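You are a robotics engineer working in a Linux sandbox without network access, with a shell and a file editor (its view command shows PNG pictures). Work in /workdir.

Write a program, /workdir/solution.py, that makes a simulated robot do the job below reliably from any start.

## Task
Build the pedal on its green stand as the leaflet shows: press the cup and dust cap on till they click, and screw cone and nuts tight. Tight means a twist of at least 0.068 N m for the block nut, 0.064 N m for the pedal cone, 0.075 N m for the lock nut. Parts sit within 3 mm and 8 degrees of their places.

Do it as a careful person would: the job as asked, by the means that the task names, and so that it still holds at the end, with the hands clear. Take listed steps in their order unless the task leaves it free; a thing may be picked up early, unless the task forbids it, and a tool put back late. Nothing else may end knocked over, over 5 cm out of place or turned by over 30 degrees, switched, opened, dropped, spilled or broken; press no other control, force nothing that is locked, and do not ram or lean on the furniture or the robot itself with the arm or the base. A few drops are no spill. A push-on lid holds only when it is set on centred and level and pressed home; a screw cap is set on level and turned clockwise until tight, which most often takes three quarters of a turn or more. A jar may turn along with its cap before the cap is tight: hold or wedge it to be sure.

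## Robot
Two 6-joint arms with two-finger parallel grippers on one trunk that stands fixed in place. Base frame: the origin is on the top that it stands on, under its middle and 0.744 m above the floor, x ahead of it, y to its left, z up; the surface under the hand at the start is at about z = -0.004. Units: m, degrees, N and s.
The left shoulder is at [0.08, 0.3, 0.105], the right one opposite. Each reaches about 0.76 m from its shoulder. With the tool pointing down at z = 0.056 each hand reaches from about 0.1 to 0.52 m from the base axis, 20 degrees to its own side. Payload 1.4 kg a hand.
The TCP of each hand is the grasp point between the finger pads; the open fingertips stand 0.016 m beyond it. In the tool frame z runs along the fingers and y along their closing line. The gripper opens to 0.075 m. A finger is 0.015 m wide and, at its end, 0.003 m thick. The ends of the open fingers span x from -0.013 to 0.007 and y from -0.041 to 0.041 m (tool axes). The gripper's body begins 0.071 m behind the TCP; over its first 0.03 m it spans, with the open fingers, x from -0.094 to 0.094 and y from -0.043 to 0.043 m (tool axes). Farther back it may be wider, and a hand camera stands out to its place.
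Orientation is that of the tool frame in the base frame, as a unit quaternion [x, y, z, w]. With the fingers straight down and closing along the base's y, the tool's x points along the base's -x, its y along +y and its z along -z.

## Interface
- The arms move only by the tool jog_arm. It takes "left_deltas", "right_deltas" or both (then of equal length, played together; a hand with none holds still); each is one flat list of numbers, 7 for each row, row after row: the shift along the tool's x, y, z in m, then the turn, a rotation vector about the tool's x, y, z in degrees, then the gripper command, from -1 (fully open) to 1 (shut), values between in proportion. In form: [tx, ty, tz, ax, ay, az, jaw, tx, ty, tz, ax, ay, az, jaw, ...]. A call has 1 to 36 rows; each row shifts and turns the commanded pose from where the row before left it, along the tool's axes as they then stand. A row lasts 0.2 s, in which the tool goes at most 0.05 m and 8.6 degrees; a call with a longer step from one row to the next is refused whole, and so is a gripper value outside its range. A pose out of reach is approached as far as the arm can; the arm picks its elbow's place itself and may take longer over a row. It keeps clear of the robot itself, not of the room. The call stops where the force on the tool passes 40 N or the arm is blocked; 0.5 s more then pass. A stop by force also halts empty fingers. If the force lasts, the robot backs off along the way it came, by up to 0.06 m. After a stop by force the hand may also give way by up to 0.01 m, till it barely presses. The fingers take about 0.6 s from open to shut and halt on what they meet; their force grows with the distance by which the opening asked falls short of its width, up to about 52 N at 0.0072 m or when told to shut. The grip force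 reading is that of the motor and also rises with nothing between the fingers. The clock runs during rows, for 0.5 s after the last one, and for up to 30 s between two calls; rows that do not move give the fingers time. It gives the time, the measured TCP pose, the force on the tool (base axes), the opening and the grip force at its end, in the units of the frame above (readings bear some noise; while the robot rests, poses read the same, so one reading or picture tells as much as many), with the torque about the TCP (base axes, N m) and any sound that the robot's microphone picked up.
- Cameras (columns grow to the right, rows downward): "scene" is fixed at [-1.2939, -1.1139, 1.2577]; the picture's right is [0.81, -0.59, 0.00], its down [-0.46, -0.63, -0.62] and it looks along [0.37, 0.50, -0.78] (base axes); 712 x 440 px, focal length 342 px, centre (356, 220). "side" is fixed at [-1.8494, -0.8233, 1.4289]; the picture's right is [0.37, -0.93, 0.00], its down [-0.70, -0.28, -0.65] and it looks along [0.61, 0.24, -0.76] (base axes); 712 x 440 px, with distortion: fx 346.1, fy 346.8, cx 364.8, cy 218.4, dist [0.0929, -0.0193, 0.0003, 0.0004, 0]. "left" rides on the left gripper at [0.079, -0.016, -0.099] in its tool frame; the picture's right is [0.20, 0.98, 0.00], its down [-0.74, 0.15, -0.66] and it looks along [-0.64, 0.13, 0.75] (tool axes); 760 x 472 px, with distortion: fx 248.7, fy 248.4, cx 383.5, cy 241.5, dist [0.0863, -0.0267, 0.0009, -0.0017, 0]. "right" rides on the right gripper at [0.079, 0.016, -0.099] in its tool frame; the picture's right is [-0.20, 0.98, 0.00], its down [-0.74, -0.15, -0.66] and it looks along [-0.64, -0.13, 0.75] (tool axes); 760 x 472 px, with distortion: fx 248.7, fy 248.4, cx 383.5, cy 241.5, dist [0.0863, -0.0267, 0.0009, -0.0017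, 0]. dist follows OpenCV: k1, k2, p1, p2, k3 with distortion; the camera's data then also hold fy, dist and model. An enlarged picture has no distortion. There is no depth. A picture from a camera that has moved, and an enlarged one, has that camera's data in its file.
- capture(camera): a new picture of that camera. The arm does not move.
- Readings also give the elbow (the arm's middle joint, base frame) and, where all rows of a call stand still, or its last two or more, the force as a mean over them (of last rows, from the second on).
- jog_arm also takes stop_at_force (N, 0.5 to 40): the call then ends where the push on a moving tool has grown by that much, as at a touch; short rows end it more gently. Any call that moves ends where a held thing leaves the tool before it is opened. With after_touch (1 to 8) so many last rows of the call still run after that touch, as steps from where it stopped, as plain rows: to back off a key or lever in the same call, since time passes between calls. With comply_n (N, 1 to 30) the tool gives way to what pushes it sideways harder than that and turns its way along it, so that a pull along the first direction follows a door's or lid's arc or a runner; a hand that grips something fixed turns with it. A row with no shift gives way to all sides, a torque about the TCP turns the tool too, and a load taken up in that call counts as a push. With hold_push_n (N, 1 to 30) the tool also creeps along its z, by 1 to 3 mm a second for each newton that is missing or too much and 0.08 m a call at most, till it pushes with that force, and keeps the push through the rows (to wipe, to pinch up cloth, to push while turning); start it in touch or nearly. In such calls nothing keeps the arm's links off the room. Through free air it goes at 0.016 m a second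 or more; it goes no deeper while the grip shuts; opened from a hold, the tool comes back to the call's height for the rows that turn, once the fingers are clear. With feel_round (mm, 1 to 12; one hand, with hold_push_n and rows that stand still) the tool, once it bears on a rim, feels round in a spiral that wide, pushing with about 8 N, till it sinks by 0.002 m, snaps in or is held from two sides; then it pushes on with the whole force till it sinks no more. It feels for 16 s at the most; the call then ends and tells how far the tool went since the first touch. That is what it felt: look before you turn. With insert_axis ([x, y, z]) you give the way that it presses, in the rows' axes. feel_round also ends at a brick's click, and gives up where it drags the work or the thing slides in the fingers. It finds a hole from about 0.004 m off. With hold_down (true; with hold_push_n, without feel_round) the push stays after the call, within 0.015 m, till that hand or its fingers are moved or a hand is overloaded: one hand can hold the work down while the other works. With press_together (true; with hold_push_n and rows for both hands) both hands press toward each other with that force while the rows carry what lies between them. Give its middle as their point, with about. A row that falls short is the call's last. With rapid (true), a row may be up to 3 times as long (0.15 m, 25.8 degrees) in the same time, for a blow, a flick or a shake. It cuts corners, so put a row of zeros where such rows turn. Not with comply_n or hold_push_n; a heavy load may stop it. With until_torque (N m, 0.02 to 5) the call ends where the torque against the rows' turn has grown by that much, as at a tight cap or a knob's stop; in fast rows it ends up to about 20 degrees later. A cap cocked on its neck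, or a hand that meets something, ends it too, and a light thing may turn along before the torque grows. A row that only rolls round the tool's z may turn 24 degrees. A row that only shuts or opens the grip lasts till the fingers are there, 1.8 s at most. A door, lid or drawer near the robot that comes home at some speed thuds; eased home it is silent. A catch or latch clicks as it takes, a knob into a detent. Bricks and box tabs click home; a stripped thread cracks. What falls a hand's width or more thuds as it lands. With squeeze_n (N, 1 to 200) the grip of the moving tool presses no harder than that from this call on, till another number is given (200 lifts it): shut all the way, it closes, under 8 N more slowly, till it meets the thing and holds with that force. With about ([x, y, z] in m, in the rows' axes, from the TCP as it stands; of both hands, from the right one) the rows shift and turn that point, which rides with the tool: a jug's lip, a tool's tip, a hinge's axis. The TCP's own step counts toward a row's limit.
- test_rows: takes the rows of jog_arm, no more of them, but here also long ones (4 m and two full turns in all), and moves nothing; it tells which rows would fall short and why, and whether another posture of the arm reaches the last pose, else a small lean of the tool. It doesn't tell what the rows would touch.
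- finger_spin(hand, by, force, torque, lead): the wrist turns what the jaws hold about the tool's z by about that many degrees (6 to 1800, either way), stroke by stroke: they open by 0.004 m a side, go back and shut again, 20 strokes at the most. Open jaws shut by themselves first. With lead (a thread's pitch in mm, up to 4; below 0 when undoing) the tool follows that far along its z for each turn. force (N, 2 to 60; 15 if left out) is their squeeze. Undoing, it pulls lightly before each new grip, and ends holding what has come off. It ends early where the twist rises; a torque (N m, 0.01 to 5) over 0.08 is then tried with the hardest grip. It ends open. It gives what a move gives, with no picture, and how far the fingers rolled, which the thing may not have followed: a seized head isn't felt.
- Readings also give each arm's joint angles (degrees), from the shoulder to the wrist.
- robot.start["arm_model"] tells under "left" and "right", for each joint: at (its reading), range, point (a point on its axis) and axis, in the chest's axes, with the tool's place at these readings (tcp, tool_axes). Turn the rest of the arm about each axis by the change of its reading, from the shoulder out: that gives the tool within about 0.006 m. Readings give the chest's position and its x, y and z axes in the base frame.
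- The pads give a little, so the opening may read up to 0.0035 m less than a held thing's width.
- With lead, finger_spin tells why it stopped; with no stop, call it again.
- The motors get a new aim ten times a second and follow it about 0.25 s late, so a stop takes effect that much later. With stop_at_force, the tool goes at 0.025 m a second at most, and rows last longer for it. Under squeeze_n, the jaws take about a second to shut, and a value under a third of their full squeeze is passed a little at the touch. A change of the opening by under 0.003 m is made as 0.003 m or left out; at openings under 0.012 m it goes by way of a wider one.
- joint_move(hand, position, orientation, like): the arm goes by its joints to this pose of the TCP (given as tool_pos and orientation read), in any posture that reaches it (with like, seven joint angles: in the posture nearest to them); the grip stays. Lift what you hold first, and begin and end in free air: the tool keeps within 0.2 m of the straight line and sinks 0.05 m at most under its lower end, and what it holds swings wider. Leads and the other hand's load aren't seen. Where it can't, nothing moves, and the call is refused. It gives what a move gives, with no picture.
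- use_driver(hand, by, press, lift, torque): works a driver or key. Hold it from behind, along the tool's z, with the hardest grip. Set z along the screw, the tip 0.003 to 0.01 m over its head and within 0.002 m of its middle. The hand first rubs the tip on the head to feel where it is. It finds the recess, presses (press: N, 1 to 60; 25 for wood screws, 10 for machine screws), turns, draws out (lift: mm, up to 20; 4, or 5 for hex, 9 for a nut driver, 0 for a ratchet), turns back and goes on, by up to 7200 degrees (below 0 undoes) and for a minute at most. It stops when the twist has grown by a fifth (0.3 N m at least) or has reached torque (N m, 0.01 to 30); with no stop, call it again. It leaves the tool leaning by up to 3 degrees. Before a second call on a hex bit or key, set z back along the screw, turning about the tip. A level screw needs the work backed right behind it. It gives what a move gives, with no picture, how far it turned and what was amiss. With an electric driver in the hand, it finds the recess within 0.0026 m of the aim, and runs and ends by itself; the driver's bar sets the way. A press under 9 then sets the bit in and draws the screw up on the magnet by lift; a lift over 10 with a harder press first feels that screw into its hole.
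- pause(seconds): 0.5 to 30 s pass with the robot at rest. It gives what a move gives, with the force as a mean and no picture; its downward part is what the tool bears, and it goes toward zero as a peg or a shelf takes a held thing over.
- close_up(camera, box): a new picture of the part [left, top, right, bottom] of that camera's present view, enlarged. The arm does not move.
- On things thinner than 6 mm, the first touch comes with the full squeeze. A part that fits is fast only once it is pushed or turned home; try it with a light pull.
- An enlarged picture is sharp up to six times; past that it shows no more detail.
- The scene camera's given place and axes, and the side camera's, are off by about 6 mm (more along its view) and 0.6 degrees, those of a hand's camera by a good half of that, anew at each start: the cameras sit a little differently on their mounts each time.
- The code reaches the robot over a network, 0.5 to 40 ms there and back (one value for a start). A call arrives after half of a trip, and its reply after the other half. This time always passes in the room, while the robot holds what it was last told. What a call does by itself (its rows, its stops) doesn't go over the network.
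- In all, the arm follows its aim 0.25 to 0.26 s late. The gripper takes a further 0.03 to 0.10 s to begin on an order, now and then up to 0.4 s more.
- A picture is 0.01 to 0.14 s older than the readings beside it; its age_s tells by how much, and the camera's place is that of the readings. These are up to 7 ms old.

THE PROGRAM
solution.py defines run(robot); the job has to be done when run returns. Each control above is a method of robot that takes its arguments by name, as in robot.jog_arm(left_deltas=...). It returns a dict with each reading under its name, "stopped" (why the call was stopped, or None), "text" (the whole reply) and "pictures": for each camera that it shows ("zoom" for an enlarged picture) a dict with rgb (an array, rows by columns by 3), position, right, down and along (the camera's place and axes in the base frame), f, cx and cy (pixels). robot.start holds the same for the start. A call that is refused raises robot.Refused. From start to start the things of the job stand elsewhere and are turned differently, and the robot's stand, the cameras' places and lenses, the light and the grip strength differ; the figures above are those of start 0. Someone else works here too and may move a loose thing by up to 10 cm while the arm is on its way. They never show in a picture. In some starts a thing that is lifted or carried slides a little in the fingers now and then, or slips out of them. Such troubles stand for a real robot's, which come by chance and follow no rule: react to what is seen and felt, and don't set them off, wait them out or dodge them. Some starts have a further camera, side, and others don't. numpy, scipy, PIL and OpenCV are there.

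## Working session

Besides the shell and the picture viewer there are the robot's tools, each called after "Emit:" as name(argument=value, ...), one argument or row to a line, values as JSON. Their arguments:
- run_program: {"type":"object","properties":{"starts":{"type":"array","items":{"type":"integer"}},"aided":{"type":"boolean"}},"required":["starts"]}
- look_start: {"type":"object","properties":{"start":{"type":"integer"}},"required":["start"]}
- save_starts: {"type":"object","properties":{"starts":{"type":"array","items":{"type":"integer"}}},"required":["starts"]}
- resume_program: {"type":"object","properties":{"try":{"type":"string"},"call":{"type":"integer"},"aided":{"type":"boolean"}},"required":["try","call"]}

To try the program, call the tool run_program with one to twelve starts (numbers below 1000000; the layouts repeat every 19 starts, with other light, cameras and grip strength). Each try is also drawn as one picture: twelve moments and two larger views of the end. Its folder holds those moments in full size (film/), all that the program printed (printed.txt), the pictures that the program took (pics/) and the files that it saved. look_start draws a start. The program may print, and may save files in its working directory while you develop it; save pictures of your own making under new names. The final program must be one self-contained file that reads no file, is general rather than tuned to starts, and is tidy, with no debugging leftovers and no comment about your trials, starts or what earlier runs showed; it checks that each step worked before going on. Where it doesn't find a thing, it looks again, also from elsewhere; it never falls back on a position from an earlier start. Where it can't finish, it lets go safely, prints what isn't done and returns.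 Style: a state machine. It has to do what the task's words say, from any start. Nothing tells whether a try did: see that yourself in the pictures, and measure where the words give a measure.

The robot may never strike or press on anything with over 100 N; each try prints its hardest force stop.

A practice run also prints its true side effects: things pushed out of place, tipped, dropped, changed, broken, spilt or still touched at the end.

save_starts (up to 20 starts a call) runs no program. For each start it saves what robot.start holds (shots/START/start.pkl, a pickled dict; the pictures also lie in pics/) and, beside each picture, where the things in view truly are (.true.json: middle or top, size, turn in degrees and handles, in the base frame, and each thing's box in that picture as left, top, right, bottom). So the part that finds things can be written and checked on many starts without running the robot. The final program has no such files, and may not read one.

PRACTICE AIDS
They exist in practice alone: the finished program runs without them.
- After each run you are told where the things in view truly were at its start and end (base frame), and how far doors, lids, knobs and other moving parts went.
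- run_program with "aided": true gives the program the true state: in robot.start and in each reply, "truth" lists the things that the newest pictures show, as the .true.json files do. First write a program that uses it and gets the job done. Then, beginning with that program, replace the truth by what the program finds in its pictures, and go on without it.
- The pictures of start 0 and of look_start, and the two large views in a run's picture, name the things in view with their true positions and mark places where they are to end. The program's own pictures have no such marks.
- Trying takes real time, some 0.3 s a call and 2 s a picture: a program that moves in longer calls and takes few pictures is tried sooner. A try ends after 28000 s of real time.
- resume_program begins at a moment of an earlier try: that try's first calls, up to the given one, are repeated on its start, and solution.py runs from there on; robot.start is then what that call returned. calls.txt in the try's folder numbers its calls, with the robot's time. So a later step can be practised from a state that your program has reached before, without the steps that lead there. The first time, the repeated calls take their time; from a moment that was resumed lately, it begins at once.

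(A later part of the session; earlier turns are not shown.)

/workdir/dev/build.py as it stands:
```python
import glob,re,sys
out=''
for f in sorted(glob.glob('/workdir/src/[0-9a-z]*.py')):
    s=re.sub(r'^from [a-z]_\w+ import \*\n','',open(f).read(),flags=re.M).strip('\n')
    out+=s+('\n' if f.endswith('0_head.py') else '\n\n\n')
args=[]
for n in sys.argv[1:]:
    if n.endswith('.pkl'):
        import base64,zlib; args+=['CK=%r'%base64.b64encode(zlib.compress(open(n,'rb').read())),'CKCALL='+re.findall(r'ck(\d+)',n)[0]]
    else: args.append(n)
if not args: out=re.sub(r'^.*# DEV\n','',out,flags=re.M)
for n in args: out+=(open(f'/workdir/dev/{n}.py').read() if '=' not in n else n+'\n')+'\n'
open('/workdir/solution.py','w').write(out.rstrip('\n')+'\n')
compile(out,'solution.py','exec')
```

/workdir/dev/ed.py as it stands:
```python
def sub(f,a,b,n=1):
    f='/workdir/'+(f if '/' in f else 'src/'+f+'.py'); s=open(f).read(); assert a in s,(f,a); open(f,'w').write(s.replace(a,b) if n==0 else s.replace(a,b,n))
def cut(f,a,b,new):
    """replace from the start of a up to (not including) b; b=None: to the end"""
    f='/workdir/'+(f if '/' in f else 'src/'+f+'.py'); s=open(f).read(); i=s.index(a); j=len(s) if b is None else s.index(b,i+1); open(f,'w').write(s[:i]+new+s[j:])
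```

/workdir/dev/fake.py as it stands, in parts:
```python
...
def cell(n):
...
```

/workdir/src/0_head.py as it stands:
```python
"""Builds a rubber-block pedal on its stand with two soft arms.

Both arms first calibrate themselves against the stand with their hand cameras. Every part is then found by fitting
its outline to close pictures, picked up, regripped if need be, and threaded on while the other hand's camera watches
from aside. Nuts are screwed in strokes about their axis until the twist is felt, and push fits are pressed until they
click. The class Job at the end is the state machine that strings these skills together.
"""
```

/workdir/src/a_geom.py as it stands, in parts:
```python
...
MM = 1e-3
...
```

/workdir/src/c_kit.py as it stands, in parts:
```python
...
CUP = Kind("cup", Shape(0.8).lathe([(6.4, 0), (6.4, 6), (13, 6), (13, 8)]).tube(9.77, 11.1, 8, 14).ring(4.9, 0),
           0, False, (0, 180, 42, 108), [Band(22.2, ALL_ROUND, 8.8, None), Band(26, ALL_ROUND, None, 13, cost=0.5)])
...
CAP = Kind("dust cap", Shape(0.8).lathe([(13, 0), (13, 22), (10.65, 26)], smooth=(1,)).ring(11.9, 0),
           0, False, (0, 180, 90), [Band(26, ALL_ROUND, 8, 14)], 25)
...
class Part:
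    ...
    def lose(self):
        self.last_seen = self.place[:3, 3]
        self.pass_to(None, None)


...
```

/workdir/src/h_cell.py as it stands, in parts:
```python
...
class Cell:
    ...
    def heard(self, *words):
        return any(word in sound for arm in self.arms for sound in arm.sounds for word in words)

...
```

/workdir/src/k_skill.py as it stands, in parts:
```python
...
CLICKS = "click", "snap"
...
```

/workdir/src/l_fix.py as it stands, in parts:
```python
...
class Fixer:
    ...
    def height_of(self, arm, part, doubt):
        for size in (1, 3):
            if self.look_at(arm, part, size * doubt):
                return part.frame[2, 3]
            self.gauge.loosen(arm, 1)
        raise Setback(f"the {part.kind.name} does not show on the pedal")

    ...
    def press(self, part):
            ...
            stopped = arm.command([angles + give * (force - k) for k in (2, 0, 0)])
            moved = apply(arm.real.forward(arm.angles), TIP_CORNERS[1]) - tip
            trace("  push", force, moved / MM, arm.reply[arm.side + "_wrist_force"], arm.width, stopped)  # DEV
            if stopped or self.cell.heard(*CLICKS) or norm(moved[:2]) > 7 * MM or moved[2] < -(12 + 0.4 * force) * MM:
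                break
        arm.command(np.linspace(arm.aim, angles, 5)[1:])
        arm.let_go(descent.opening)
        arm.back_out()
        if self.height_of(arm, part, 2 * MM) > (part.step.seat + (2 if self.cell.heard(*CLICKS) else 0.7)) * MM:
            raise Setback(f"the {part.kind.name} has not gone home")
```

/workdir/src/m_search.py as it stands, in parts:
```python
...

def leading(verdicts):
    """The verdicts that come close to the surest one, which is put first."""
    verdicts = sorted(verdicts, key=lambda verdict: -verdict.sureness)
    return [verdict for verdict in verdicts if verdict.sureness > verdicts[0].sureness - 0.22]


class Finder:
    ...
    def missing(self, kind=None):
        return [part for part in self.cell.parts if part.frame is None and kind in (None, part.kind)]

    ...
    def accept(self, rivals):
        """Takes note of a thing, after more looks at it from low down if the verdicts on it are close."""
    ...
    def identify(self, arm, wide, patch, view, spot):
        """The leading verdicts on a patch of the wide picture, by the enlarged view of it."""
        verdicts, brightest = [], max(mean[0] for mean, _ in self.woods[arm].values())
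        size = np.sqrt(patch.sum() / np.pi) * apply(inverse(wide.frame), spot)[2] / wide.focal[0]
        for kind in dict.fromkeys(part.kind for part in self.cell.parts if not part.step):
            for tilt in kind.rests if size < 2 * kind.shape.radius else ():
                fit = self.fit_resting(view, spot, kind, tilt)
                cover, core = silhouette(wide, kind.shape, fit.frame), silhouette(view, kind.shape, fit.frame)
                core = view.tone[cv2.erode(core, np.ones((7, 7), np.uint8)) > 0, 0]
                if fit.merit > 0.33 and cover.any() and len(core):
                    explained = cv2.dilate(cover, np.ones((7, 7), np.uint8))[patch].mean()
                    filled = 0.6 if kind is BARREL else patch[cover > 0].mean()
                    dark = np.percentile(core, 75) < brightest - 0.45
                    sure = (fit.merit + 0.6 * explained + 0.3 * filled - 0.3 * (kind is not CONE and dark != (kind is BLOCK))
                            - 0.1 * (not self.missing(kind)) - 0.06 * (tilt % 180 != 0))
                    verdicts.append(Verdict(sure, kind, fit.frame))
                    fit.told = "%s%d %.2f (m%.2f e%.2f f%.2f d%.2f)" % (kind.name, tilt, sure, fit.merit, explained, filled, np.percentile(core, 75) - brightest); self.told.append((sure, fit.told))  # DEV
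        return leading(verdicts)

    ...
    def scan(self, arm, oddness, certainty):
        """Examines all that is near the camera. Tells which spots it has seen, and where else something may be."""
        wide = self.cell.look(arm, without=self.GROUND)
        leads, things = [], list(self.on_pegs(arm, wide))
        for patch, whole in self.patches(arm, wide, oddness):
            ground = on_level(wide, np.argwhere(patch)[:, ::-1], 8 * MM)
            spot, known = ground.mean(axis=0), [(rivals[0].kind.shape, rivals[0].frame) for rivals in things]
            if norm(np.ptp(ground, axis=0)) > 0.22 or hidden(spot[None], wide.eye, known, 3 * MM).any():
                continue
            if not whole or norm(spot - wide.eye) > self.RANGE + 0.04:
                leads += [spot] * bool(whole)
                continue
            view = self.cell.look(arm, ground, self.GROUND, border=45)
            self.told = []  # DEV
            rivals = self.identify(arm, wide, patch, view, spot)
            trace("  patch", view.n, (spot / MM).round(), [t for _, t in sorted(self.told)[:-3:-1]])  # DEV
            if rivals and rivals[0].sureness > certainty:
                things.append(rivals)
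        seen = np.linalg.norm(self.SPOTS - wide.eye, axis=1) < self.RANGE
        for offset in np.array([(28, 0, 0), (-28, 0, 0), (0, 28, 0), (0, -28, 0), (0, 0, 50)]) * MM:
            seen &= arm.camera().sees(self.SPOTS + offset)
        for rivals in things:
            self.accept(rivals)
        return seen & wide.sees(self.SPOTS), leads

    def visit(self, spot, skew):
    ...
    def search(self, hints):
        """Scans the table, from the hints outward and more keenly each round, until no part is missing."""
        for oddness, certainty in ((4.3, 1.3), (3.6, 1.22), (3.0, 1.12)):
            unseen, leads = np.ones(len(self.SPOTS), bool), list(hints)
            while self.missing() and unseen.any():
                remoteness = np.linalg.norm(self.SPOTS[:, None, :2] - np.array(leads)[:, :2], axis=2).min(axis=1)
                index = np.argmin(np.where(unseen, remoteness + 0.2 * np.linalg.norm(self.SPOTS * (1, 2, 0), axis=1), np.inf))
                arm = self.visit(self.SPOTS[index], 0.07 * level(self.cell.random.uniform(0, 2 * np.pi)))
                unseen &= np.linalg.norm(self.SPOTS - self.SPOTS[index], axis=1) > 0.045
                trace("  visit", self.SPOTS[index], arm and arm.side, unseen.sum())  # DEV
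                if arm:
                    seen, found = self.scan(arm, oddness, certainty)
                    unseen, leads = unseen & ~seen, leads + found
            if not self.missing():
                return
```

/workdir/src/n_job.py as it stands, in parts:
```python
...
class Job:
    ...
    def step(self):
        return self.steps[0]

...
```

```bash
cd /workdir && sed -i 's/leading(/likeliest(/g; s/The leading verdicts/The likeliest verdicts/' src/m_search.py && python3 - <<'E'
import sys; sys.path.insert(0,'dev')
from ed import *
f='src/m_search.py'
sub(f,'''        for rivals in things:
            self.accept(rivals)
''','''        for rivals in things:
            if any(self.missing(verdict.kind) for verdict in rivals):
                self.accept(rivals)
''')
sub(f,'''            unseen, leads = np.ones(len(self.SPOTS), bool), list(hints)
''','''            unseen, leads = np.ones(len(self.SPOTS), bool), list(hints)
            if oddness < 4 and (self.missing(CUP) or self.missing(CAP)):  # the one may have been taken for the other
                for part in self.cell.parts:
                    if part.kind in (CUP, CAP) and part.frame is not None and not part.step:
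                        part.lose()
''')
sub(f,'''            if not self.missing():
                return
''','')
f='src/l_fix.py'
sub(f,'''        if self.height_of(arm, part, 2 * MM) > (part.step.seat + (2 if self.cell.heard(*CLICKS) else 0.7)) * MM:''','''        if not self.cell.heard(*CLICKS) and self.height_of(arm, part, 2 * MM) > (part.step.seat + 0.7) * MM:''')
E
python3 dev/build.py rec short WALL_LIMIT=4500 SIM_LIMIT=330 && cd dev && ./go 250 "2 1 0" "15 2 0"; grep -hE "again|patch|peg.*(cup|cone)" ../runs/sim2/log.txt ../runs/sim15/log.txt | cut -c1-170
```

```text
# sim2
 set_u126 find205 <TIME UP p74> <END p74> [162 331s 82w 82c p74]
clock 331.3999999999907 wall 82.02674794197083 [('barrel', (0.0), False), ('tread block', (0.0), False), ('tread block', (0.0), False), ('end plate', (9.0), False), ('block nut', (6.0), False), ('block nut', (6.0), False), ('cup', (0.0), False), ('ball cage', (8.0), False), ('cone', (5.0), False), ('washer', (9.0), False), ('lock nut', (6.0), False), ('dust cap', (-12.0), False)]
# sim15
barrel  set_u124 find61 pick23 put_o39 check0 [174 247s 50w 50c p78]
tread block  pick22 put_o35 check0 [224 304s 60w 61c p96]
 pick26 <TIME UP p101> <END p101> [247 330s 64w 64c p101]
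clock 330.3999999999925 wall 63.90152382850647 [('barrel', (55.5), False), ('tread block', (55.5), False), ('tread block', (-12.0), False), ('end plate', (9.0), False), ('block nut', (6.0), False), ('block nut', (6.0), False), ('cup', (2.0), False), ('ball cage', (8.0), False), ('cone', (5.0), False), ('washer', (9.0), False), ('lock nut', (6.0), False), ('dust cap', (1.0), False)]
  peg 38 cup [0.06, 0.06] [0.09 1.2  0.35]
  peg 40 cone [0.77, 0.38] [-0.42 -0.05 -0.94]
  patch 43 [-151.  -45.    8.] ['end plate0 1.58 (m0.69 e1.00 f0.98 d0.31)', 'barrel90 1.03 (m0.34 e0.95 f0.60 d0.31)']
  patch 47 [-250.  118.    8.] ['tread block0 1.56 (m0.66 e1.00 f1.00 d-0.85)', 'dust cap90 0.87 (m0.69 e0.40 f1.00 d-0.85)']
  peg 49 cup [0.07, 0.07] [-1.88 -0.87 -0.19]
  patch 50 [78. 72.  8.] ['cup0 1.44 (m0.54 e1.00 f1.00 d0.27)', 'cup180 1.36 (m0.46 e1.00 f1.00 d0.27)']
  again 51 [('cup', 1.0, np.float64(2.1))]
  peg 35 cup [0.07, 0.07] [-0.38 -0.17 -0.08]
  patch 39 [232.  52.   8.] ['cone0 1.60 (m0.70 e1.00 f1.00 d-0.71)', 'cone180 1.27 (m0.37 e1.00 f1.00 d-0.71)']
  peg 46 cup [0.06, 0.06] [ 0.2  -0.   -0.09]
  patch 49 [-229. -138.    8.] ['tread block0 1.72 (m0.82 e1.00 f1.00 d-0.88)', 'dust cap90 0.88 (m0.64 e0.49 f1.00 d-0.88)']
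  patch 51 [-11. 130.   8.] ['cup180 1.53 (m0.63 e1.00 f1.00 d0.27)', 'cup42 1.26 (m0.42 e1.00 f0.99 d0.27)']
  patch 54 [290. 145.   8.] ['dust cap90 1.67 (m0.83 e1.00 f1.00 d0.33)', 'barrel90 0.90 (m0.42 e0.76 f0.60 d0.29)']
  patch 56 [-114.  107.    8.] ['tread block0 1.70 (m0.80 e1.00 f1.00 d-0.87)', 'dust cap90 0.95 (m0.66 e0.74 f1.00 d-0.87)']
```

```bash
cd /workdir && python3 dev/build.py rec short WALL_LIMIT=4500 SIM_LIMIT=2200 && cp -r src bak/src_019
```

```text
(no output)
```

Emit:
run_program(
  starts=[0,1,2,4,5,6,7,10,11,14,15,16],
  aided=true,
)

```text
start 0: the program ran to its end; ended at 1646 s after 1209 calls; force stops 1, the hardest at 50 N; side effects: none; picture: runs/019_start0/film.png
truly, at the start (base frame, m): chrome barrel middle [0.477, 0.16, 0.048], turned -131.0 degrees; tread block middle [0.503, 0.237, 0.048], turned -54.0 degrees; tread block middle [0.622, 0.206, 0.036], turned -144.0 degrees; end plate middle [0.429, 0.249, 0.018], turned -131.0 degrees; ball cage middle [0.29, -0.055, 0.018], turned -131.0 degrees; block nut middle [0.507, 0.3, 0.017], turned -131.0 degrees; block nut middle [0.469, 0.333, 0.017], turned -131.0 degrees; pedal cup middle [0.409, 0.052, 0.015], turned -1.0 degrees; pedal cone middle [0.25, -0.1, 0.018], turned -131.0 degrees; dust cap middle [0.212, -0.184, 0.009], turned -3.0 degrees; pedal stand middle [0.364, 0.106, 0.09], turned -131.0 degrees; rubber-block footpedal board middle [0.364, 0.106, 0.009], turned -131.0 degrees; leaflet middle [0.525, -0.121, 0.129], turned -129.0 degrees; green work shorts middle [0.723, 0.478, 0.029], its own corners (two of the hem, then the upper outer ends) [[0.761, 0.506, -0.003], [0.657, 0.584, -0.003], [0.589, 0.505, 0.002], [0.684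, 0.388, -0.002]], the middle of its top edge [0.653, 0.513, -0.003], 18% lying open; sprung saddle board middle [0.349, 0.119, -0.278], turned -131.0 degrees
truly, at the end (base frame, m): chrome barrel middle [0.364, 0.106, 0.104], turned -152.0 degrees; tread block middle [0.381, 0.126, 0.104], turned -41.0 degrees; tread block middle [0.347, 0.087, 0.104], turned -130.0 degrees; end plate middle [0.364, 0.106, 0.145], turned -131.0 degrees; ball cage middle [0.364, 0.106, 0.151], turned -106.0 degrees; copper washer middle [0.364, 0.107, 0.154], turned -97.0 degrees; block nut middle [0.347, 0.087, 0.155], turned 170.0 degrees; block nut middle [0.381, 0.126, 0.154], turned -103.0 degrees; pedal cup middle [0.364, 0.106, 0.148], turned -30.0 degrees; lock nut middle [0.222, 0.004, 0.017], turned -131.0 degrees; dust cap middle [0.212, -0.184, 0.009], turned -3.0 degrees; leaflet middle [0.525, -0.121, 0.129], turned -129.0 degrees; pedal stand middle [0.364, 0.106, 0.09], turned -131.0 degrees; rubber-block footpedal board middle [0.364, 0.106, 0.009], turned -131.0 degrees
The barrel is in place.
The tread block is in place.
PICK: the tread block is not where it was
PICK: the tread block is not where it was
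The tread block is in place.
The end plate is in place.
The block nut is in place.
The block nut is in place.
The cup is in place.
The ball cage is in place.
The washer is in place.
PICK: the fingers missed the dust cap
PICK: the dust cap is not where it was
PICK: the dust cap is not where it was
PICK: the dust cap is not where it was
PICK: the left arm was stopped: stopped in row 32 (left hand): the force on the tool passed its limit at 50 N (the readings are from after the stop); the commanded pose is now the measured one
PICK: the fingers missed the dust cap
Not done: dust cap

start 1: the program ran to its end; ended at 2205 s after 931 calls; force stops 0; side effects: none; picture: runs/019_start1/film.png
truly, at the start (base frame, m): chrome barrel middle [0.472, 0.167, 0.046], turned -132.0 degrees; tread block middle [0.251, 0.126, 0.046], turned 143.0 degrees; tread block middle [0.514, 0.403, 0.034], turned -154.0 degrees; end plate middle [0.425, 0.257, 0.016], turned -132.0 degrees; ball cage middle [0.281, -0.044, 0.016], turned -132.0 degrees; block nut middle [0.504, 0.307, 0.016], turned -132.0 degrees; block nut middle [0.467, 0.34, 0.016], turned -132.0 degrees; pedal cup middle [0.424, 0.036, 0.013], turned -12.0 degrees; pedal cone middle [0.241, -0.089, 0.016], turned -132.0 degrees; dust cap middle [0.124, -0.118, 0.007], turned 42.0 degrees; pedal stand middle [0.358, 0.115, 0.089], turned -132.0 degrees; rubber-block footpedal board middle [0.358, 0.115, 0.007], turned -132.0 degrees; leaflet middle [0.556, -0.057, 0.127], turned -125.0 degrees; green work shorts middle [0.724, 0.481, 0.028], its own corners (two of the hem, then the upper outer ends) [[0.762, 0.508, -0.004], [0.66, 0.588, -0.004], [0.59, 0.51, 0.0], [0.683, 0.391, -0.004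]], the middle of its top edge [0.654, 0.516, -0.004], 18% lying open; nose spring middle [0.178, -0.166, -0.262], turned -132.0 degrees; sprung saddle board middle [0.343, 0.129, -0.28], turned -132.0 degrees
truly, at the end (base frame, m): chrome barrel middle [0.358, 0.115, 0.102], turned -146.0 degrees; tread block middle [0.403, 0.189, 0.029], turned 155.0 degrees; tread block middle [0.376, 0.135, 0.102], turned 136.0 degrees; end plate middle [0.426, 0.257, 0.016], turned -132.0 degrees; ball cage middle [0.281, -0.044, 0.016], turned -132.0 degrees; block nut middle [0.504, 0.307, 0.016], turned -132.0 degrees; pedal cup middle [0.424, 0.036, 0.013], turned -12.0 degrees; lock nut middle [0.214, 0.016, 0.015], turned -132.0 degrees; dust cap middle [0.124, -0.118, 0.007], turned 42.0 degrees; pedal stand middle [0.358, 0.115, 0.089], turned -132.0 degrees; rubber-block footpedal board middle [0.358, 0.115, 0.007], turned -132.0 degrees; leaflet middle [0.556, -0.057, 0.127], turned -125.0 degrees
The barrel is in place.
PICK: the tread block is not where it was
The tread block is in place.
FIND: the tread block is nowhere to be seen
dev limit at tread block

start 2: the program ran to its end; ended at 1073 s after 715 calls; force stops 1, the hardest at 62 N; side effects: roadster pedal board is still touched; rp plate is still touched; picture: runs/019_start2/film.png
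truly, at the start (base frame, m): chrome barrel middle [0.444, 0.179, 0.042], turned -129.0 degrees; tread block middle [0.271, 0.16, 0.042], turned 14.0 degrees; tread block middle [0.548, 0.23, 0.042], turned 169.0 degrees; end plate middle [0.392, 0.265, 0.013], turned -129.0 degrees; ball cage middle [0.267, -0.044, 0.012], turned -129.0 degrees; block nut middle [0.467, 0.32, 0.012], turned -129.0 degrees; block nut middle [0.428, 0.351, 0.012], turned -129.0 degrees; pedal cup middle [0.34, 0.012, 0.009], turned -109.0 degrees; dust cap middle [0.065, -0.055, 0.003], turned -95.0 degrees; pedal stand middle [0.333, 0.12, 0.085], turned -129.0 degrees; rubber-block footpedal board middle [0.333, 0.12, 0.003], turned -129.0 degrees; leaflet middle [0.54, -0.08, 0.123], turned -125.0 degrees; green work shorts middle [0.675, 0.508, 0.024], its own corners (two of the hem, then the upper outer ends) [[0.712, 0.537, -0.008], [0.605, 0.61, -0.008], [0.54, 0.528, -0.004], [0.64, 0.416, -0.008]], the middle of its top edge [0.603, 0.539, -0.008], 18% lying open; nose spring middle [0.171, -0.173, -0.266], turned -129.0 degrees; sprung saddle board middle [0.318, 0.132, -0.284], turned -129.0 degrees
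truly, at the end (base frame, m): chrome barrel middle [0.333, 0.121, 0.098], turned -144.0 degrees; tread block middle [0.35, 0.141, 0.098], turned 53.0 degrees; tread block middle [0.317, 0.1, 0.098], turned 137.0 degrees; end plate middle [0.253, 0.246, 0.28], turned 159.0 degrees; ball cage middle [0.266, -0.044, 0.012], turned -129.0 degrees; copper washer middle [0.233, 0.059, 0.012], turned -129.0 degrees; block nut middle [0.467, 0.32, 0.012], turned -129.0 degrees; block nut middle [0.428, 0.351, 0.012], turned -129.0 degrees; pedal cup middle [0.34, 0.013, 0.009], turned -109.0 degrees; pedal cone middle [0.229, -0.091, 0.012], turned -129.0 degrees; dust cap middle [0.065, -0.055, 0.003], turned -95.0 degrees; pedal stand middle [0.333, 0.12, 0.085], turned -128.0 degrees; rubber-block footpedal board middle [0.333, 0.12, 0.003], turned -129.0 degrees; leaflet middle [0.544, -0.083, 0.123], turned -124.0 degrees; spring cup middle [0.214, -0.118, -0.283], turned -129.0 degrees; nose spring middle [0.171, -0.173, -0.266], turned -129.0 degrees
The barrel is in place.
The tread block is in place.
The tread block is in place.
REGRIP: the fingers missed the end plate
REGRIP: the fingers missed the end plate
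REGRIP: the fingers missed the end plate
REGRIP: the end plate cannot be regripped
REGRIP: the fingers missed the end plate
REGRIP: the right arm has no free way
FINISH: the right arm has no free way
Not done: end plate, block nut, block nut, cup, ball cage, washer, dust cap

start 4: the program ran to its end; ended at 2201 s after 1802 calls; force stops 0; side effects: rp cap is still touched; picture: runs/019_start4/film.png
truly, at the start (base frame, m): chrome barrel middle [0.353, 0.174, 0.045], turned -98.0 degrees; tread block middle [0.186, 0.045, 0.045], turned -156.0 degrees; tread block middle [0.378, 0.329, 0.045], turned 38.0 degrees; block nut middle [0.302, 0.307, 0.015], turned -98.0 degrees; pedal cup middle [0.369, -0.04, 0.012], turned -167.0 degrees; dust cap middle [0.235, -0.227, 0.006], turned 177.0 degrees; leaflet middle [0.574, 0.111, 0.126], turned -104.0 degrees; pedal stand middle [0.287, 0.067, 0.088], turned -98.0 degrees; rubber-block footpedal board middle [0.287, 0.067, 0.006], turned -98.0 degrees; green work shorts middle [0.386, 0.574, 0.027], its own corners (two of the hem, then the upper outer ends) [[0.403, 0.618, -0.005], [0.274, 0.628, -0.005], [0.26, 0.524, -0.001], [0.403, 0.478, -0.004]], the middle of its top edge [0.309, 0.565, -0.005], 18% lying open
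truly, at the end (base frame, m): chrome barrel middle [0.287, 0.067, 0.101], turned -98.0 degrees; tread block middle [0.271, -0.017, 0.029], turned -98.0 degrees; tread block middle [0.223, 0.082, 0.029], turned 172.0 degrees; end plate middle [0.287, 0.067, 0.143], turned -99.0 degrees; ball cage middle [0.287, 0.066, 0.148], turned -93.0 degrees; copper washer middle [0.288, 0.066, 0.151], turned -96.0 degrees; block nut middle [0.291, 0.093, 0.151], turned 149.0 degrees; block nut middle [0.283, 0.041, 0.152], turned 174.0 degrees; pedal cup middle [0.287, 0.067, 0.146], turned 139.0 degrees; pedal cone middle [0.304, -0.168, 0.015], turned -98.0 degrees; lock nut middle [0.224, -0.096, 0.015], turned -99.0 degrees; dust cap middle [0.285, 0.066, 0.166], turned 137.0 degrees; pedal stand middle [0.287, 0.067, 0.088], turned -98.0 degrees; rubber-block footpedal board middle [0.287, 0.067, 0.006], turned -98.0 degrees; leaflet middle [0.574, 0.111, 0.126], turned -104.0 degrees
The barrel is in place.
PICK: the fingers missed the tread block
The tread block is in place.
PICK: the tread block is not where it was
PUT_ON: the tread block does not go on
PICK: the tread block is not where it was
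PICK: the tread block is not where it was
The tread block is in place.
The end plate is in place.
The block nut is in place.
The block nut is in place.
The cup is in place.
The ball cage is in place.
The washer is in place.
PICK: the fingers missed the dust cap
PICK: the fingers missed the dust cap
PICK: the dust cap is not where it was
PICK: the dust cap is not where it was
dev limit at dust cap

start 5: the program ran to its end; ended at 1133 s after 828 calls; force stops 1, the hardest at 40 N; side effects: none; picture: runs/019_start5/film.png
truly, at the start (base frame, m): chrome barrel middle [0.47, 0.156, 0.047], turned -125.0 degrees; tread block middle [0.518, 0.156, 0.047], turned 11.0 degrees; tread block middle [0.602, 0.317, 0.035], turned -49.0 degrees; end plate middle [0.412, 0.239, 0.017], turned -125.0 degrees; ball cage middle [0.305, -0.077, 0.017], turned -125.0 degrees; block nut middle [0.485, 0.298, 0.016], turned -125.0 degrees; block nut middle [0.444, 0.327, 0.016], turned -125.0 degrees; pedal cup middle [0.473, 0.06, 0.014], turned 65.0 degrees; pedal cone middle [0.27, -0.125, 0.017], turned -125.0 degrees; dust cap middle [0.192, -0.123, 0.02], turned 140.0 degrees; pedal stand middle [0.362, 0.091, 0.089], turned -125.0 degrees; rubber-block footpedal board middle [0.362, 0.091, 0.008], turned -125.0 degrees; leaflet middle [0.546, -0.129, 0.127], turned -124.0 degrees; green work shorts middle [0.682, 0.497, 0.028], its own corners (two of the hem, then the upper outer ends) [[0.717, 0.528, -0.004], [0.607, 0.596, -0.004], [0.547, 0.51, 0.0], [0.653, 0.403, -0.003]], the middle of its top edge [0.609, 0.524, -0.004], 18% lying open; nose spring middle [0.216, -0.21, -0.261], turned -125.0 degrees; saddle spring middle [0.151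, -0.158, -0.258], turned -125.0 degrees
truly, at the end (base frame, m): chrome barrel middle [0.362, 0.09, 0.103], turned -132.0 degrees; tread block middle [0.251, 0.113, 0.019], turned 88.0 degrees; tread block middle [0.377, 0.112, 0.103], turned -130.0 degrees; end plate middle [0.412, 0.239, 0.017], turned -125.0 degrees; ball cage middle [0.305, -0.077, 0.017], turned -125.0 degrees; block nut middle [0.485, 0.298, 0.016], turned -125.0 degrees; block nut middle [0.444, 0.327, 0.016], turned -125.0 degrees; pedal cup middle [0.473, 0.06, 0.014], turned 65.0 degrees; dust cap middle [0.192, -0.123, 0.02], turned 140.0 degrees; pedal stand middle [0.362, 0.091, 0.089], turned -125.0 degrees; rubber-block footpedal board middle [0.362, 0.091, 0.008], turned -125.0 degrees; leaflet middle [0.546, -0.129, 0.127], turned -124.0 degrees
The barrel is in place.
PICK: the tread block has left the fingers
The tread block is in place.
PICK: the fingers missed the tread block
PICK: it found no way there; nothing moved
PICK: the fingers missed the tread block
PICK: the fingers missed the tread block
PICK: the fingers missed the tread block
PICK: the fingers missed the tread block
Not done: tread block, end plate, block nut, block nut, cup, ball cage, washer, dust cap

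start 6: the program ran to its end; ended at 2202 s after 1506 calls; force stops 0; side effects: none; picture: runs/019_start6/film.png
truly, at the start (base frame, m): chrome barrel middle [0.431, 0.17, 0.046], turned -95.0 degrees; tread block middle [0.362, 0.144, 0.046], turned -4.0 degrees; tread block middle [0.223, 0.311, 0.008], turned -94.0 degrees; end plate middle [0.339, 0.213, 0.016], turned -95.0 degrees; ball cage middle [0.408, -0.114, 0.016], turned -95.0 degrees; block nut middle [0.371, 0.3, 0.015], turned -95.0 degrees; block nut middle [0.322, 0.304, 0.015], turned -95.0 degrees; pedal cup middle [0.456, -0.037, 0.013], turned 5.0 degrees; pedal cone middle [0.403, -0.174, 0.015], turned -95.0 degrees; dust cap middle [0.335, -0.215, 0.019], turned 175.0 degrees; pedal stand middle [0.372, 0.06, 0.088], turned -95.0 degrees; rubber-block footpedal board middle [0.372, 0.06, 0.007], turned -95.0 degrees; green work shorts middle [0.439, 0.572, 0.027], its own corners (two of the hem, then the upper outer ends) [[0.453, 0.617, -0.005], [0.324, 0.618, -0.005], [0.316, 0.514, -0.001], [0.462, 0.477, -0.004]], the middle of its top edge [0.362, 0.558, -0.005], 18% lying open; leaflet middle [0.635, -0.035, 0.126], turned -90.0 degrees
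truly, at the end (base frame, m): chrome barrel middle [0.372, 0.059, 0.102], turned -95.0 degrees; tread block middle [0.374, 0.085, 0.102], turned -93.0 degrees; tread block middle [0.37, 0.033, 0.102], turned -121.0 degrees; end plate middle [0.372, 0.059, 0.143], turned -93.0 degrees; ball cage middle [0.409, -0.114, 0.016], turned -95.0 degrees; copper washer middle [0.324, -0.047, 0.016], turned -95.0 degrees; block nut middle [0.374, 0.085, 0.152], turned -64.0 degrees; block nut middle [0.37, 0.033, 0.152], turned -126.0 degrees; pedal cup middle [0.372, 0.059, 0.146], turned -3.0 degrees; pedal cone middle [0.404, -0.174, 0.015], turned -95.0 degrees; lock nut middle [0.319, -0.107, 0.015], turned -95.0 degrees; dust cap middle [0.335, -0.216, 0.019], turned 175.0 degrees; pedal stand middle [0.372, 0.059, 0.088], turned -95.0 degrees; rubber-block footpedal board middle [0.372, 0.059, 0.007], turned -95.0 degrees
The barrel is in place.
PUT_ON: the tread block does not go on
The tread block is in place.
PUT_ON: the tread block does not go on
The tread block is in place.
The end plate is in place.
The block nut is in place.
The block nut is in place.
The cup is in place.
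dev limit at ball cage

start 7: the program ran to its end; ended at 2211 s after 924 calls; force stops 0; side effects: none; picture: runs/019_start7/film.png
truly, at the start (base frame, m): chrome barrel middle [0.426, 0.172, 0.049], turned -122.0 degrees; tread block middle [0.261, 0.186, 0.049], turned 52.0 degrees; tread block middle [0.524, 0.282, 0.049], turned 127.0 degrees; end plate middle [0.363, 0.252, 0.019], turned -122.0 degrees; ball cage middle [0.277, -0.071, 0.019], turned -122.0 degrees; block nut middle [0.431, 0.315, 0.018], turned -122.0 degrees; block nut middle [0.389, 0.341, 0.018], turned -122.0 degrees; pedal cup middle [0.361, -0.009, 0.015], turned -24.0 degrees; pedal cone middle [0.245, -0.122, 0.018], turned -122.0 degrees; pedal stand middle [0.323, 0.1, 0.091], turned -122.0 degrees; rubber-block footpedal board middle [0.323, 0.1, 0.009], turned -122.0 degrees; green work shorts middle [0.615, 0.527, 0.03], its own corners (two of the hem, then the upper outer ends) [[0.647, 0.56, -0.002], [0.533, 0.62, -0.002], [0.479, 0.531, 0.002], [0.592, 0.431, -0.001]], the middle of its top edge [0.54, 0.549, -0.002], 18% lying open; leaflet middle [0.531, -0.046, 0.129], turned -119.0 degrees; nose spring middle [0.197, -0.21, -0.259], turned -122.0 degrees; reflector bracket middle [0.241, 0.221, -0.259], turned 148.0 degrees; saddle top middle [0.325, 0.104, -0.204], turned -122.0 degrees
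truly, at the end (base frame, m): chrome barrel middle [0.327, 0.065, 0.105], turned -152.0 degrees; tread block middle [0.3, -0.003, 0.021], turned 111.0 degrees; tread block middle [0.351, 0.075, 0.105], turned 14.0 degrees; pedal cup middle [0.398, -0.049, 0.003], turned 83.0 degrees; dust cap middle [0.064, -0.152, 0.009], turned -72.0 degrees; pedal stand middle [0.327, 0.065, 0.091], turned -157.0 degrees; rubber-block footpedal board middle [0.323, 0.1, 0.009], turned -122.0 degrees; leaflet middle [0.531, -0.046, 0.129], turned -119.0 degrees
The barrel is in place.
PICK: the tread block is not where it was
The tread block is in place.
FIND: the tread block is nowhere to be seen
dev limit at tread block

start 10: the program ran to its end; ended at 1395 s after 1066 calls; force stops 0; side effects: none; picture: runs/019_start10/film.png
truly, at the start (base frame, m): chrome barrel middle [0.45, 0.164, 0.044], turned -123.0 degrees; tread block middle [0.369, 0.296, 0.044], turned 173.0 degrees; tread block middle [0.55, 0.216, 0.044], turned -1.0 degrees; end plate middle [0.389, 0.245, 0.014], turned -123.0 degrees; ball cage middle [0.296, -0.076, 0.014], turned -123.0 degrees; block nut middle [0.459, 0.307, 0.014], turned -123.0 degrees; block nut middle [0.417, 0.334, 0.014], turned -123.0 degrees; pedal cup middle [0.314, -0.006, 0.011], turned 6.0 degrees; pedal cone middle [0.263, -0.126, 0.014], turned -123.0 degrees; dust cap middle [0.218, -0.112, 0.017], turned -56.0 degrees; pedal stand middle [0.346, 0.094, 0.087], turned -123.0 degrees; rubber-block footpedal board middle [0.346, 0.094, 0.005], turned -123.0 degrees; leaflet middle [0.529, -0.1, 0.125], turned -124.0 degrees; green work shorts middle [0.648, 0.514, 0.026], its own corners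 (two of the hem, then the upper outer ends) [[0.681, 0.547, -0.006], [0.568, 0.609, -0.007], [0.511, 0.521, -0.002], [0.622, 0.419, -0.006]], the middle of its top edge [0.573, 0.538, -0.006], 18% lying open
truly, at the end (base frame, m): chrome barrel middle [0.346, 0.095, 0.1], turned -136.0 degrees; tread block middle [0.36, 0.116, 0.1], turned 144.0 degrees; tread block middle [0.332, 0.072, 0.1], turned -37.0 degrees; end plate middle [0.346, 0.094, 0.141], turned -122.0 degrees; ball cage middle [0.346, 0.095, 0.147], turned -108.0 degrees; copper washer middle [0.346, 0.095, 0.15], turned -92.0 degrees; block nut middle [0.332, 0.073, 0.151], turned 163.0 degrees; block nut middle [0.36, 0.116, 0.15], turned 171.0 degrees; pedal cup middle [0.346, 0.094, 0.144], turned 12.0 degrees; pedal cone middle [0.263, -0.126, 0.014], turned -123.0 degrees; lock nut middle [0.22, -0.027, 0.013], turned -123.0 degrees; dust cap middle [0.346, 0.094, 0.159], turned -33.0 degrees; pedal stand middle [0.346, 0.094, 0.087], turned -123.0 degrees; rubber-block footpedal board middle [0.346, 0.094, 0.005], turned -123.0 degrees; leaflet middle [0.529, -0.1, 0.125], turned -124.0 degrees
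The barrel is in place.
The tread block is in place.
The tread block is in place.
The end plate is in place.
The block nut is in place.
The block nut is in place.
The cup is in place.
The ball cage is in place.
The washer is in place.
The dust cap is in place.
The pedal is built.

start 11: the program ran to its end; ended at 1760 s after 1346 calls; force stops 0; side effects: none; picture: runs/019_start11/film.png
truly, at the start (base frame, m): chrome barrel middle [0.396, 0.143, 0.044], turned -95.0 degrees; tread block middle [0.259, 0.052, 0.044], turned -30.0 degrees; tread block middle [0.386, 0.343, 0.032], turned 156.0 degrees; end plate middle [0.304, 0.186, 0.014], turned -95.0 degrees; ball cage middle [0.373, -0.141, 0.014], turned -95.0 degrees; block nut middle [0.336, 0.273, 0.014], turned -95.0 degrees; pedal cup middle [0.425, -0.027, 0.011], turned -179.0 degrees; pedal cone middle [0.368, -0.201, 0.014], turned -95.0 degrees; dust cap middle [0.431, -0.294, 0.005], turned 45.0 degrees; green work shorts middle [0.403, 0.545, 0.026], its own corners (two of the hem, then the upper outer ends) [[0.417, 0.59, -0.006], [0.288, 0.591, -0.007], [0.28, 0.487, -0.002], [0.426, 0.45, -0.006]], the middle of its top edge [0.326, 0.531, -0.006], 18% lying open; pedal stand middle [0.337, 0.033, 0.087], turned -95.0 degrees; rubber-block footpedal board middle [0.337, 0.033, 0.005], turned -95.0 degrees; leaflet middle [0.621, -0.036, 0.125], turned -93.0 degrees
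truly, at the end (base frame, m): chrome barrel middle [0.335, 0.03, 0.1], turned -91.0 degrees; tread block middle [0.178, 0.027, 0.004], turned -176.0 degrees; tread block middle [0.28, -0.117, 0.016], turned 97.0 degrees; end plate middle [0.335, 0.03, 0.141], turned -94.0 degrees; ball cage middle [0.335, 0.03, 0.147], turned -100.0 degrees; copper washer middle [0.299, -0.093, 0.005], turned -140.0 degrees; block nut middle [0.336, 0.056, 0.15], turned -144.0 degrees; block nut middle [0.334, 0.004, 0.151], turned 179.0 degrees; pedal cup middle [0.335, 0.03, 0.144], turned -167.0 degrees; pedal cone middle [0.369, -0.202, 0.014], turned -95.0 degrees; lock nut middle [0.284, -0.135, 0.013], turned -94.0 degrees; dust cap middle [0.431, -0.294, 0.005], turned 45.0 degrees; pedal stand middle [0.335, 0.03, 0.087], turned -93.0 degrees; rubber-block footpedal board middle [0.337, 0.032, 0.005], turned -95.0 degrees
The barrel is in place.
The tread block is in place.
PICK: the fingers missed the tread block
PICK: the tread block is not where it was
The tread block is in place.
The end plate is in place.
The block nut is in place.
The block nut is in place.
The cup is in place.
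The ball cage is in place.
PICK: the fingers missed the washer
PICK: the left arm was stopped: stopped in row 6 (left hand): the held thing left the tool; the commanded pose is now the measured one
PICK: no arm can take the washer
PICK: no arm can take the washer
PICK: no arm can take the washer
PICK: no arm can take the washer
Not done: washer, dust cap

start 14: the program ran to its end; ended at 2206 s after 876 calls; force stops 0; side effects: none; picture: runs/019_start14/film.png
truly, at the start (base frame, m): chrome barrel middle [0.479, 0.146, 0.049], turned -143.0 degrees; tread block middle [0.269, 0.153, 0.049], turned 163.0 degrees; tread block middle [0.633, 0.121, 0.011], turned 30.0 degrees; end plate middle [0.45, 0.243, 0.02], turned -143.0 degrees; block nut middle [0.537, 0.277, 0.019], turned -143.0 degrees; block nut middle [0.507, 0.317, 0.019], turned -143.0 degrees; pedal stand middle [0.357, 0.117, 0.092], turned -143.0 degrees; rubber-block footpedal board middle [0.357, 0.117, 0.01], turned -143.0 degrees; leaflet middle [0.519, -0.096, 0.13], turned -141.0 degrees; green work shorts middle [0.785, 0.406, 0.031], its own corners (two of the hem, then the upper outer ends) [[0.828, 0.425, -0.001], [0.743, 0.523, -0.001], [0.66, 0.46, 0.003], [0.729, 0.326, 0.0]], the middle of its top edge [0.724, 0.454, -0.001], 18% lying open; sprung saddle board middle [0.345, 0.133, -0.277], turned -143.0 degrees
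truly, at the end (base frame, m): chrome barrel middle [0.357, 0.116, 0.105], turned -143.0 degrees; tread block middle [0.371, 0.229, 0.021], turned 67.0 degrees; tread block middle [0.633, 0.121, 0.011], turned 30.0 degrees; end plate middle [0.45, 0.243, 0.02], turned -143.0 degrees; block nut middle [0.537, 0.277, 0.019], turned -143.0 degrees; block nut middle [0.507, 0.317, 0.019], turned -143.0 degrees; pedal cup middle [0.344, -0.019, 0.016], turned 22.0 degrees; dust cap middle [0.256, -0.121, 0.01], turned 26.0 degrees; pedal stand middle [0.357, 0.117, 0.092], turned -143.0 degrees; rubber-block footpedal board middle [0.357, 0.117, 0.01], turned -143.0 degrees; leaflet middle [0.519, -0.096, 0.13], turned -141.0 degrees
The barrel is in place.
PICK: the tread block is not where it was
dev limit at tread block

start 15: the program ran to its end; ended at 2219 s after 1054 calls; force stops 0; side effects: none; picture: runs/019_start15/film.png
truly, at the start (base frame, m): chrome barrel middle [0.415, 0.18, 0.048], turned -125.0 degrees; tread block middle [0.454, 0.154, 0.048], turned 72.0 degrees; tread block middle [0.333, 0.37, 0.036], turned 73.0 degrees; end plate middle [0.357, 0.263, 0.018], turned -125.0 degrees; block nut middle [0.43, 0.323, 0.017], turned -125.0 degrees; block nut middle [0.389, 0.351, 0.017], turned -125.0 degrees; pedal cup middle [0.427, 0.042, 0.002], turned 40.0 degrees; dust cap middle [0.262, -0.205, 0.008], turned 68.0 degrees; pedal stand middle [0.308, 0.115, 0.09], turned -125.0 degrees; rubber-block footpedal board middle [0.308, 0.115, 0.008], turned -125.0 degrees; leaflet middle [0.507, -0.062, 0.128], turned -129.0 degrees; green work shorts middle [0.626, 0.522, 0.029], its own corners (two of the hem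, then the upper outer ends) [[0.661, 0.553, -0.003], [0.55, 0.621, -0.003], [0.49, 0.535, 0.001], [0.597, 0.429, -0.002]], the middle of its top edge [0.552, 0.549, -0.003], 18% lying open
truly, at the end (base frame, m): chrome barrel middle [0.308, 0.115, 0.104], turned -136.0 degrees; tread block middle [0.338, 0.19, 0.032], turned -125.0 degrees; tread block middle [0.323, 0.136, 0.104], turned 51.0 degrees; end plate middle [0.357, 0.263, 0.018], turned -125.0 degrees; block nut middle [0.43, 0.323, 0.017], turned -125.0 degrees; block nut middle [0.389, 0.351, 0.017], turned -125.0 degrees; pedal cup middle [0.427, 0.042, 0.002], turned 40.0 degrees; lock nut middle [0.177, -0.001, 0.017], turned -125.0 degrees; dust cap middle [0.262, -0.205, 0.008], turned 68.0 degrees; pedal stand middle [0.308, 0.115, 0.09], turned -125.0 degrees; rubber-block footpedal board middle [0.308, 0.115, 0.008], turned -125.0 degrees; leaflet middle [0.507, -0.062, 0.128], turned -129.0 degrees
The barrel is in place.
CHECK: the tread block is not on the pedal
The tread block is in place.
FIND: the tread block is nowhere to be seen
dev limit at tread block

start 16: the program ran to its end; ended at 2201 s after 1199 calls; force stops 0; side effects: none; picture: runs/019_start16/film.png
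truly, at the start (base frame, m): chrome barrel middle [0.439, 0.12, 0.043], turned -101.0 degrees; tread block middle [0.285, -0.039, 0.043], turned 110.0 degrees; tread block middle [0.413, 0.324, 0.031], turned -66.0 degrees; end plate middle [0.353, 0.173, 0.013], turned -101.0 degrees; ball cage middle [0.384, -0.159, 0.013], turned -101.0 degrees; block nut middle [0.395, 0.256, 0.013], turned -101.0 degrees; block nut middle [0.345, 0.266, 0.013], turned -101.0 degrees; pedal cup middle [0.438, -0.03, 0.01], turned 139.0 degrees; pedal cone middle [0.372, -0.218, 0.013], turned -101.0 degrees; dust cap middle [0.253, -0.273, 0.004], turned 123.0 degrees; leaflet middle [0.596, -0.128, 0.124], turned -94.0 degrees; green work shorts middle [0.493, 0.519, 0.025], its own corners (two of the hem, then the upper outer ends) [[0.512, 0.561, -0.008], [0.383, 0.578, -0.008], [0.364, 0.475, -0.003], [0.504, 0.421, -0.007]], the middle of its top edge [0.415, 0.513, -0.008], 18% lying open; pedal stand middle [0.368, 0.017, 0.086], turned -101.0 degrees; rubber-block footpedal board middle [0.368, 0.017, 0.004], turned -101.0 degrees; nose spring middle [0.358, -0.317, -0.265], turned -101.0 degrees; saddle spring middle [0.277, -0.296, -0.261], turned -101.0 degrees
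truly, at the end (base frame, m): chrome barrel middle [0.368, 0.016, 0.099], turned -101.0 degrees; tread block middle [0.407, 0.112, 0.015], turned 19.0 degrees; tread block middle [0.438, 0.098, 0.022], turned 19.0 degrees; end plate middle [0.359, 0.171, 0.012], turned -109.0 degrees; ball cage middle [0.384, -0.16, 0.013], turned -101.0 degrees; copper washer middle [0.307, -0.083, 0.013], turned -101.0 degrees; block nut middle [0.395, 0.256, 0.013], turned -101.0 degrees; block nut middle [0.346, 0.266, 0.013], turned -101.0 degrees; pedal cup middle [0.438, -0.031, 0.01], turned 139.0 degrees; pedal cone middle [0.372, -0.218, 0.013], turned -101.0 degrees; lock nut middle [0.296, -0.142, 0.012], turned -101.0 degrees; dust cap middle [0.253, -0.273, 0.004], turned 123.0 degrees; pedal stand middle [0.368, 0.017, 0.086], turned -101.0 degrees; rubber-block footpedal board middle [0.368, 0.017, 0.004], turned -101.0 degrees; leaflet middle [0.596, -0.128, 0.124], turned -94.0 degrees; green work shorts middle [0.493, 0.519, 0.025], its own corners (two of the hem, then the upper outer ends) [[0.512, 0.561, -0.008], [0.383, 0.578, -0.008], [0.364, 0.475, -0.003], [0.504, 0.421, -0.007]], the middle of its top edge [0.415, 0.513, -0.008], 18% lying open
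The barrel is in place.
PICK: the tread block is not where it was
PUT_ON: the tread block does not go on
PUT_ON: the tread block does not go on
PICK: the fingers missed the tread block
The tread block is in place.
FIND: the tread block is nowhere to be seen
dev limit at tread block
```

```bash
cd /workdir
dev/st '019_start1' '019_start4' '019_start7' '019_start10' '019_start11' '019_start14' '019_start15' '019_start16' | cut -c1-330
```

```text
# 019_start1
barrel  set_u156 find58 pick34 put_o44 check0 [169 292s 438w 55c p78]
tread block  pick38 put_o57 check2 pick!thud 14 <the tread block is not where it was p119> recov4 pick54 put_o43 check0 pick54 put_o60 check0 [457 618s 1005w 106c p173]
 find1004 <the tread block is nowhere to be seen p347> recov9 find574 <TIME UP p416> <END p416> [931 2205s 2993w 561c p416]
# 019_start4
barrel  set_u150 find64 pick50 put_o49 check0 [190 313s 464w 57c p78]
tread block  pick53 put_o52 check0 pick46 put_o!thud 52 check35 pick33 <the fingers missed the tread block p223> recov9 check1 [489 594s 990w 116c p227]
tread block  pick11 <the tread block is not where it was p229> recov6 find107 pick47 put_o167 <the tread block does not go on p341> recov18 put_o!thud 108 check0 pick20 <the tread block is not where it was p396> recov5 find0 check0 pick13 <the tread block is not where it was p404> recov4 find49 check0 [1003 1149s 2001w 214c p434
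end plate  pick33 put_o63 check0 [1102 1245s 2192w 226c p470]
block nut  pick55 put_o41 check0 fix86 [1239 1427s 2483w 248c p509]
block nut  pick33 put_o34 check0 fix10 [1295 1504s 2595w 263c p530]
cup  pick48 put_o37 check0 fix!snap 53 [1409 1642s 2828w 294c p563]
ball cage  pick59 put_o57 check10 [1514 1768s 3014w 315c p592]
washer  pick44 put_o52 check0 [1605 1864s 3167w 330c p619]
 pick74 <the fingers missed the dust cap p625> recov7 pick59 <the fingers missed the dust cap p631> recov26 pick23 <the dust cap is not where it was p636> recov5 find15 pick27 <the dust cap is not where it was p640> recov4 find13 pick29 put_o55 <TIME UP p658> <END p658> [1802 2201s 3526w 390c p658]
# 019_start7
barrel  set_u152 find61 pick38 put_o47 check0 [190 298s 432w 50c p85]
tread block  pick61 put_o54 check0 pick11 <the tread block is not where it was p117> recov6 pick34 put_o55 check0 [389 519s 831w 79c p155]
 find!thud 993 <the tread block is nowhere to be seen p358> recov5 find694 <TIME UP p443> <END p443> [924 2211s 3131w 661c p443]
# 019_start10
barrel  set_u154 find51 pick39 put_o43 check0 [166 287s 456w 53c p73]
tread block  pick28 put_o43 check0 [220 358s 587w 62c p93]
tread block  pick48 put_o56 check0 [313 462s 746w 74c p121]
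end plate  pick46 put_o0 regri53 put_o69 check0 [442 630s 1048w 105c p162]
block nut  pick47 put_o32 check0 fix88 [557 797s 1358w 124c p195]
block nut  pick37 put_o31 check0 fix12 [617 877s 1483w 138c p223]
cup  pick46 put_o50 check0 fix!snap 41 [735 1014s 1707w 155c p255]
ball cage  pick55 put_o55 check11 [845 1135s 1881w 172c p286]
washer  pick33 put_o63 check0 [935 1231s 2080w 190c p319]
dust cap  pick45 put_o51 check0 fix0 <cap press top p349>!snap  [1057 1380s 2326w 209c p355]
 finis15 <END p355> [1066 1395s 2336w 209c p355]
# 019_start11
barrel  set_u177 find89 pick33 put_o70 check0 [241 369s 535w 66c p104]
tread block  pick51 put_o0 regri71 put_o!thud 87 check0 [421 578s 886w 100c p161]
tread block  pick44 put_o!thud 58 check0 pick47 <the fingers missed the tread block p206> recov8 check0 pick13 <the tread block is not where it was p210> recov8 find0 check0 [563 756s 1201w 131c p213]
end plate  pick33 put_o66 check0 [661 855s 1378w 142c p252]
block nut  pick51 put_o66 check0 fix99 [837 1071s 1729w 165c p306]
block nut  pick42 put_o54 check0 fix11 [938 1178s 1866w 179c p341]
cup  pick51 put_o88 check0 fix!snap 68 [1127 1385s 2161w 202c p389]
ball cage  pick59 put_o34 check17 [1213 1495s 2310w 218c p415]
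 pick66 <the fingers missed the washer p423> recov8 pick!left 51 <the left arm was stopped: stopped in row 6 (left hand): the held thing left p430> recov11 find18 pick0 <no arm can take the washer p439> recov24 pick0 <no arm can take the washer p439> recov22 pick0 <no arm can take the washer p439> recov32 pick0 <no arm can take 
# 019_start14
barrel  set_u158 find1060 pick56 put_o55 check0 [517 1329s 1777w 373c p250]
 pick43 put_o!thud 85 check0 pick21 <the tread block is not where it was p307> recov5 find723 <TIME UP p423> <END p423> [876 2206s 2917w 601c p423]
# 019_start15
barrel  set_u154 find53 pick41 put_o53 check0 [181 301s 446w 51c p76]
tread block  pick49 put_o82 check63 <the tread block is not on the pedal p268> recov14 pick33 put_o58 check0 [550 600s 1040w 127c p295]
 find999 <the tread block is nowhere to be seen p474> recov4 find616 <TIME UP p562> <END p562> [1054 2219s 3134w 667c p562]
# 019_start16
barrel  set_u158 find106 pick36 put_o58 check0 [198 358s 528w 79c p89]
tread block  pick50 put_o81 check0 pick15 <the tread block is not where it was p138> recov5 pick46 put_o149 <the tread block does not go on p218> recov11 put_o97 <the tread block does not go on p276> recov5 put_o69 check0 pick48 <the fingers missed the tread block p313> recov8 check0 [811 942s 1693w 170c p315]
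 find976 <the tread block is nowhere to be seen p489> recov4 find279 <TIME UP p522> <END p522> [1199 2201s 3251w 565c p522]
```

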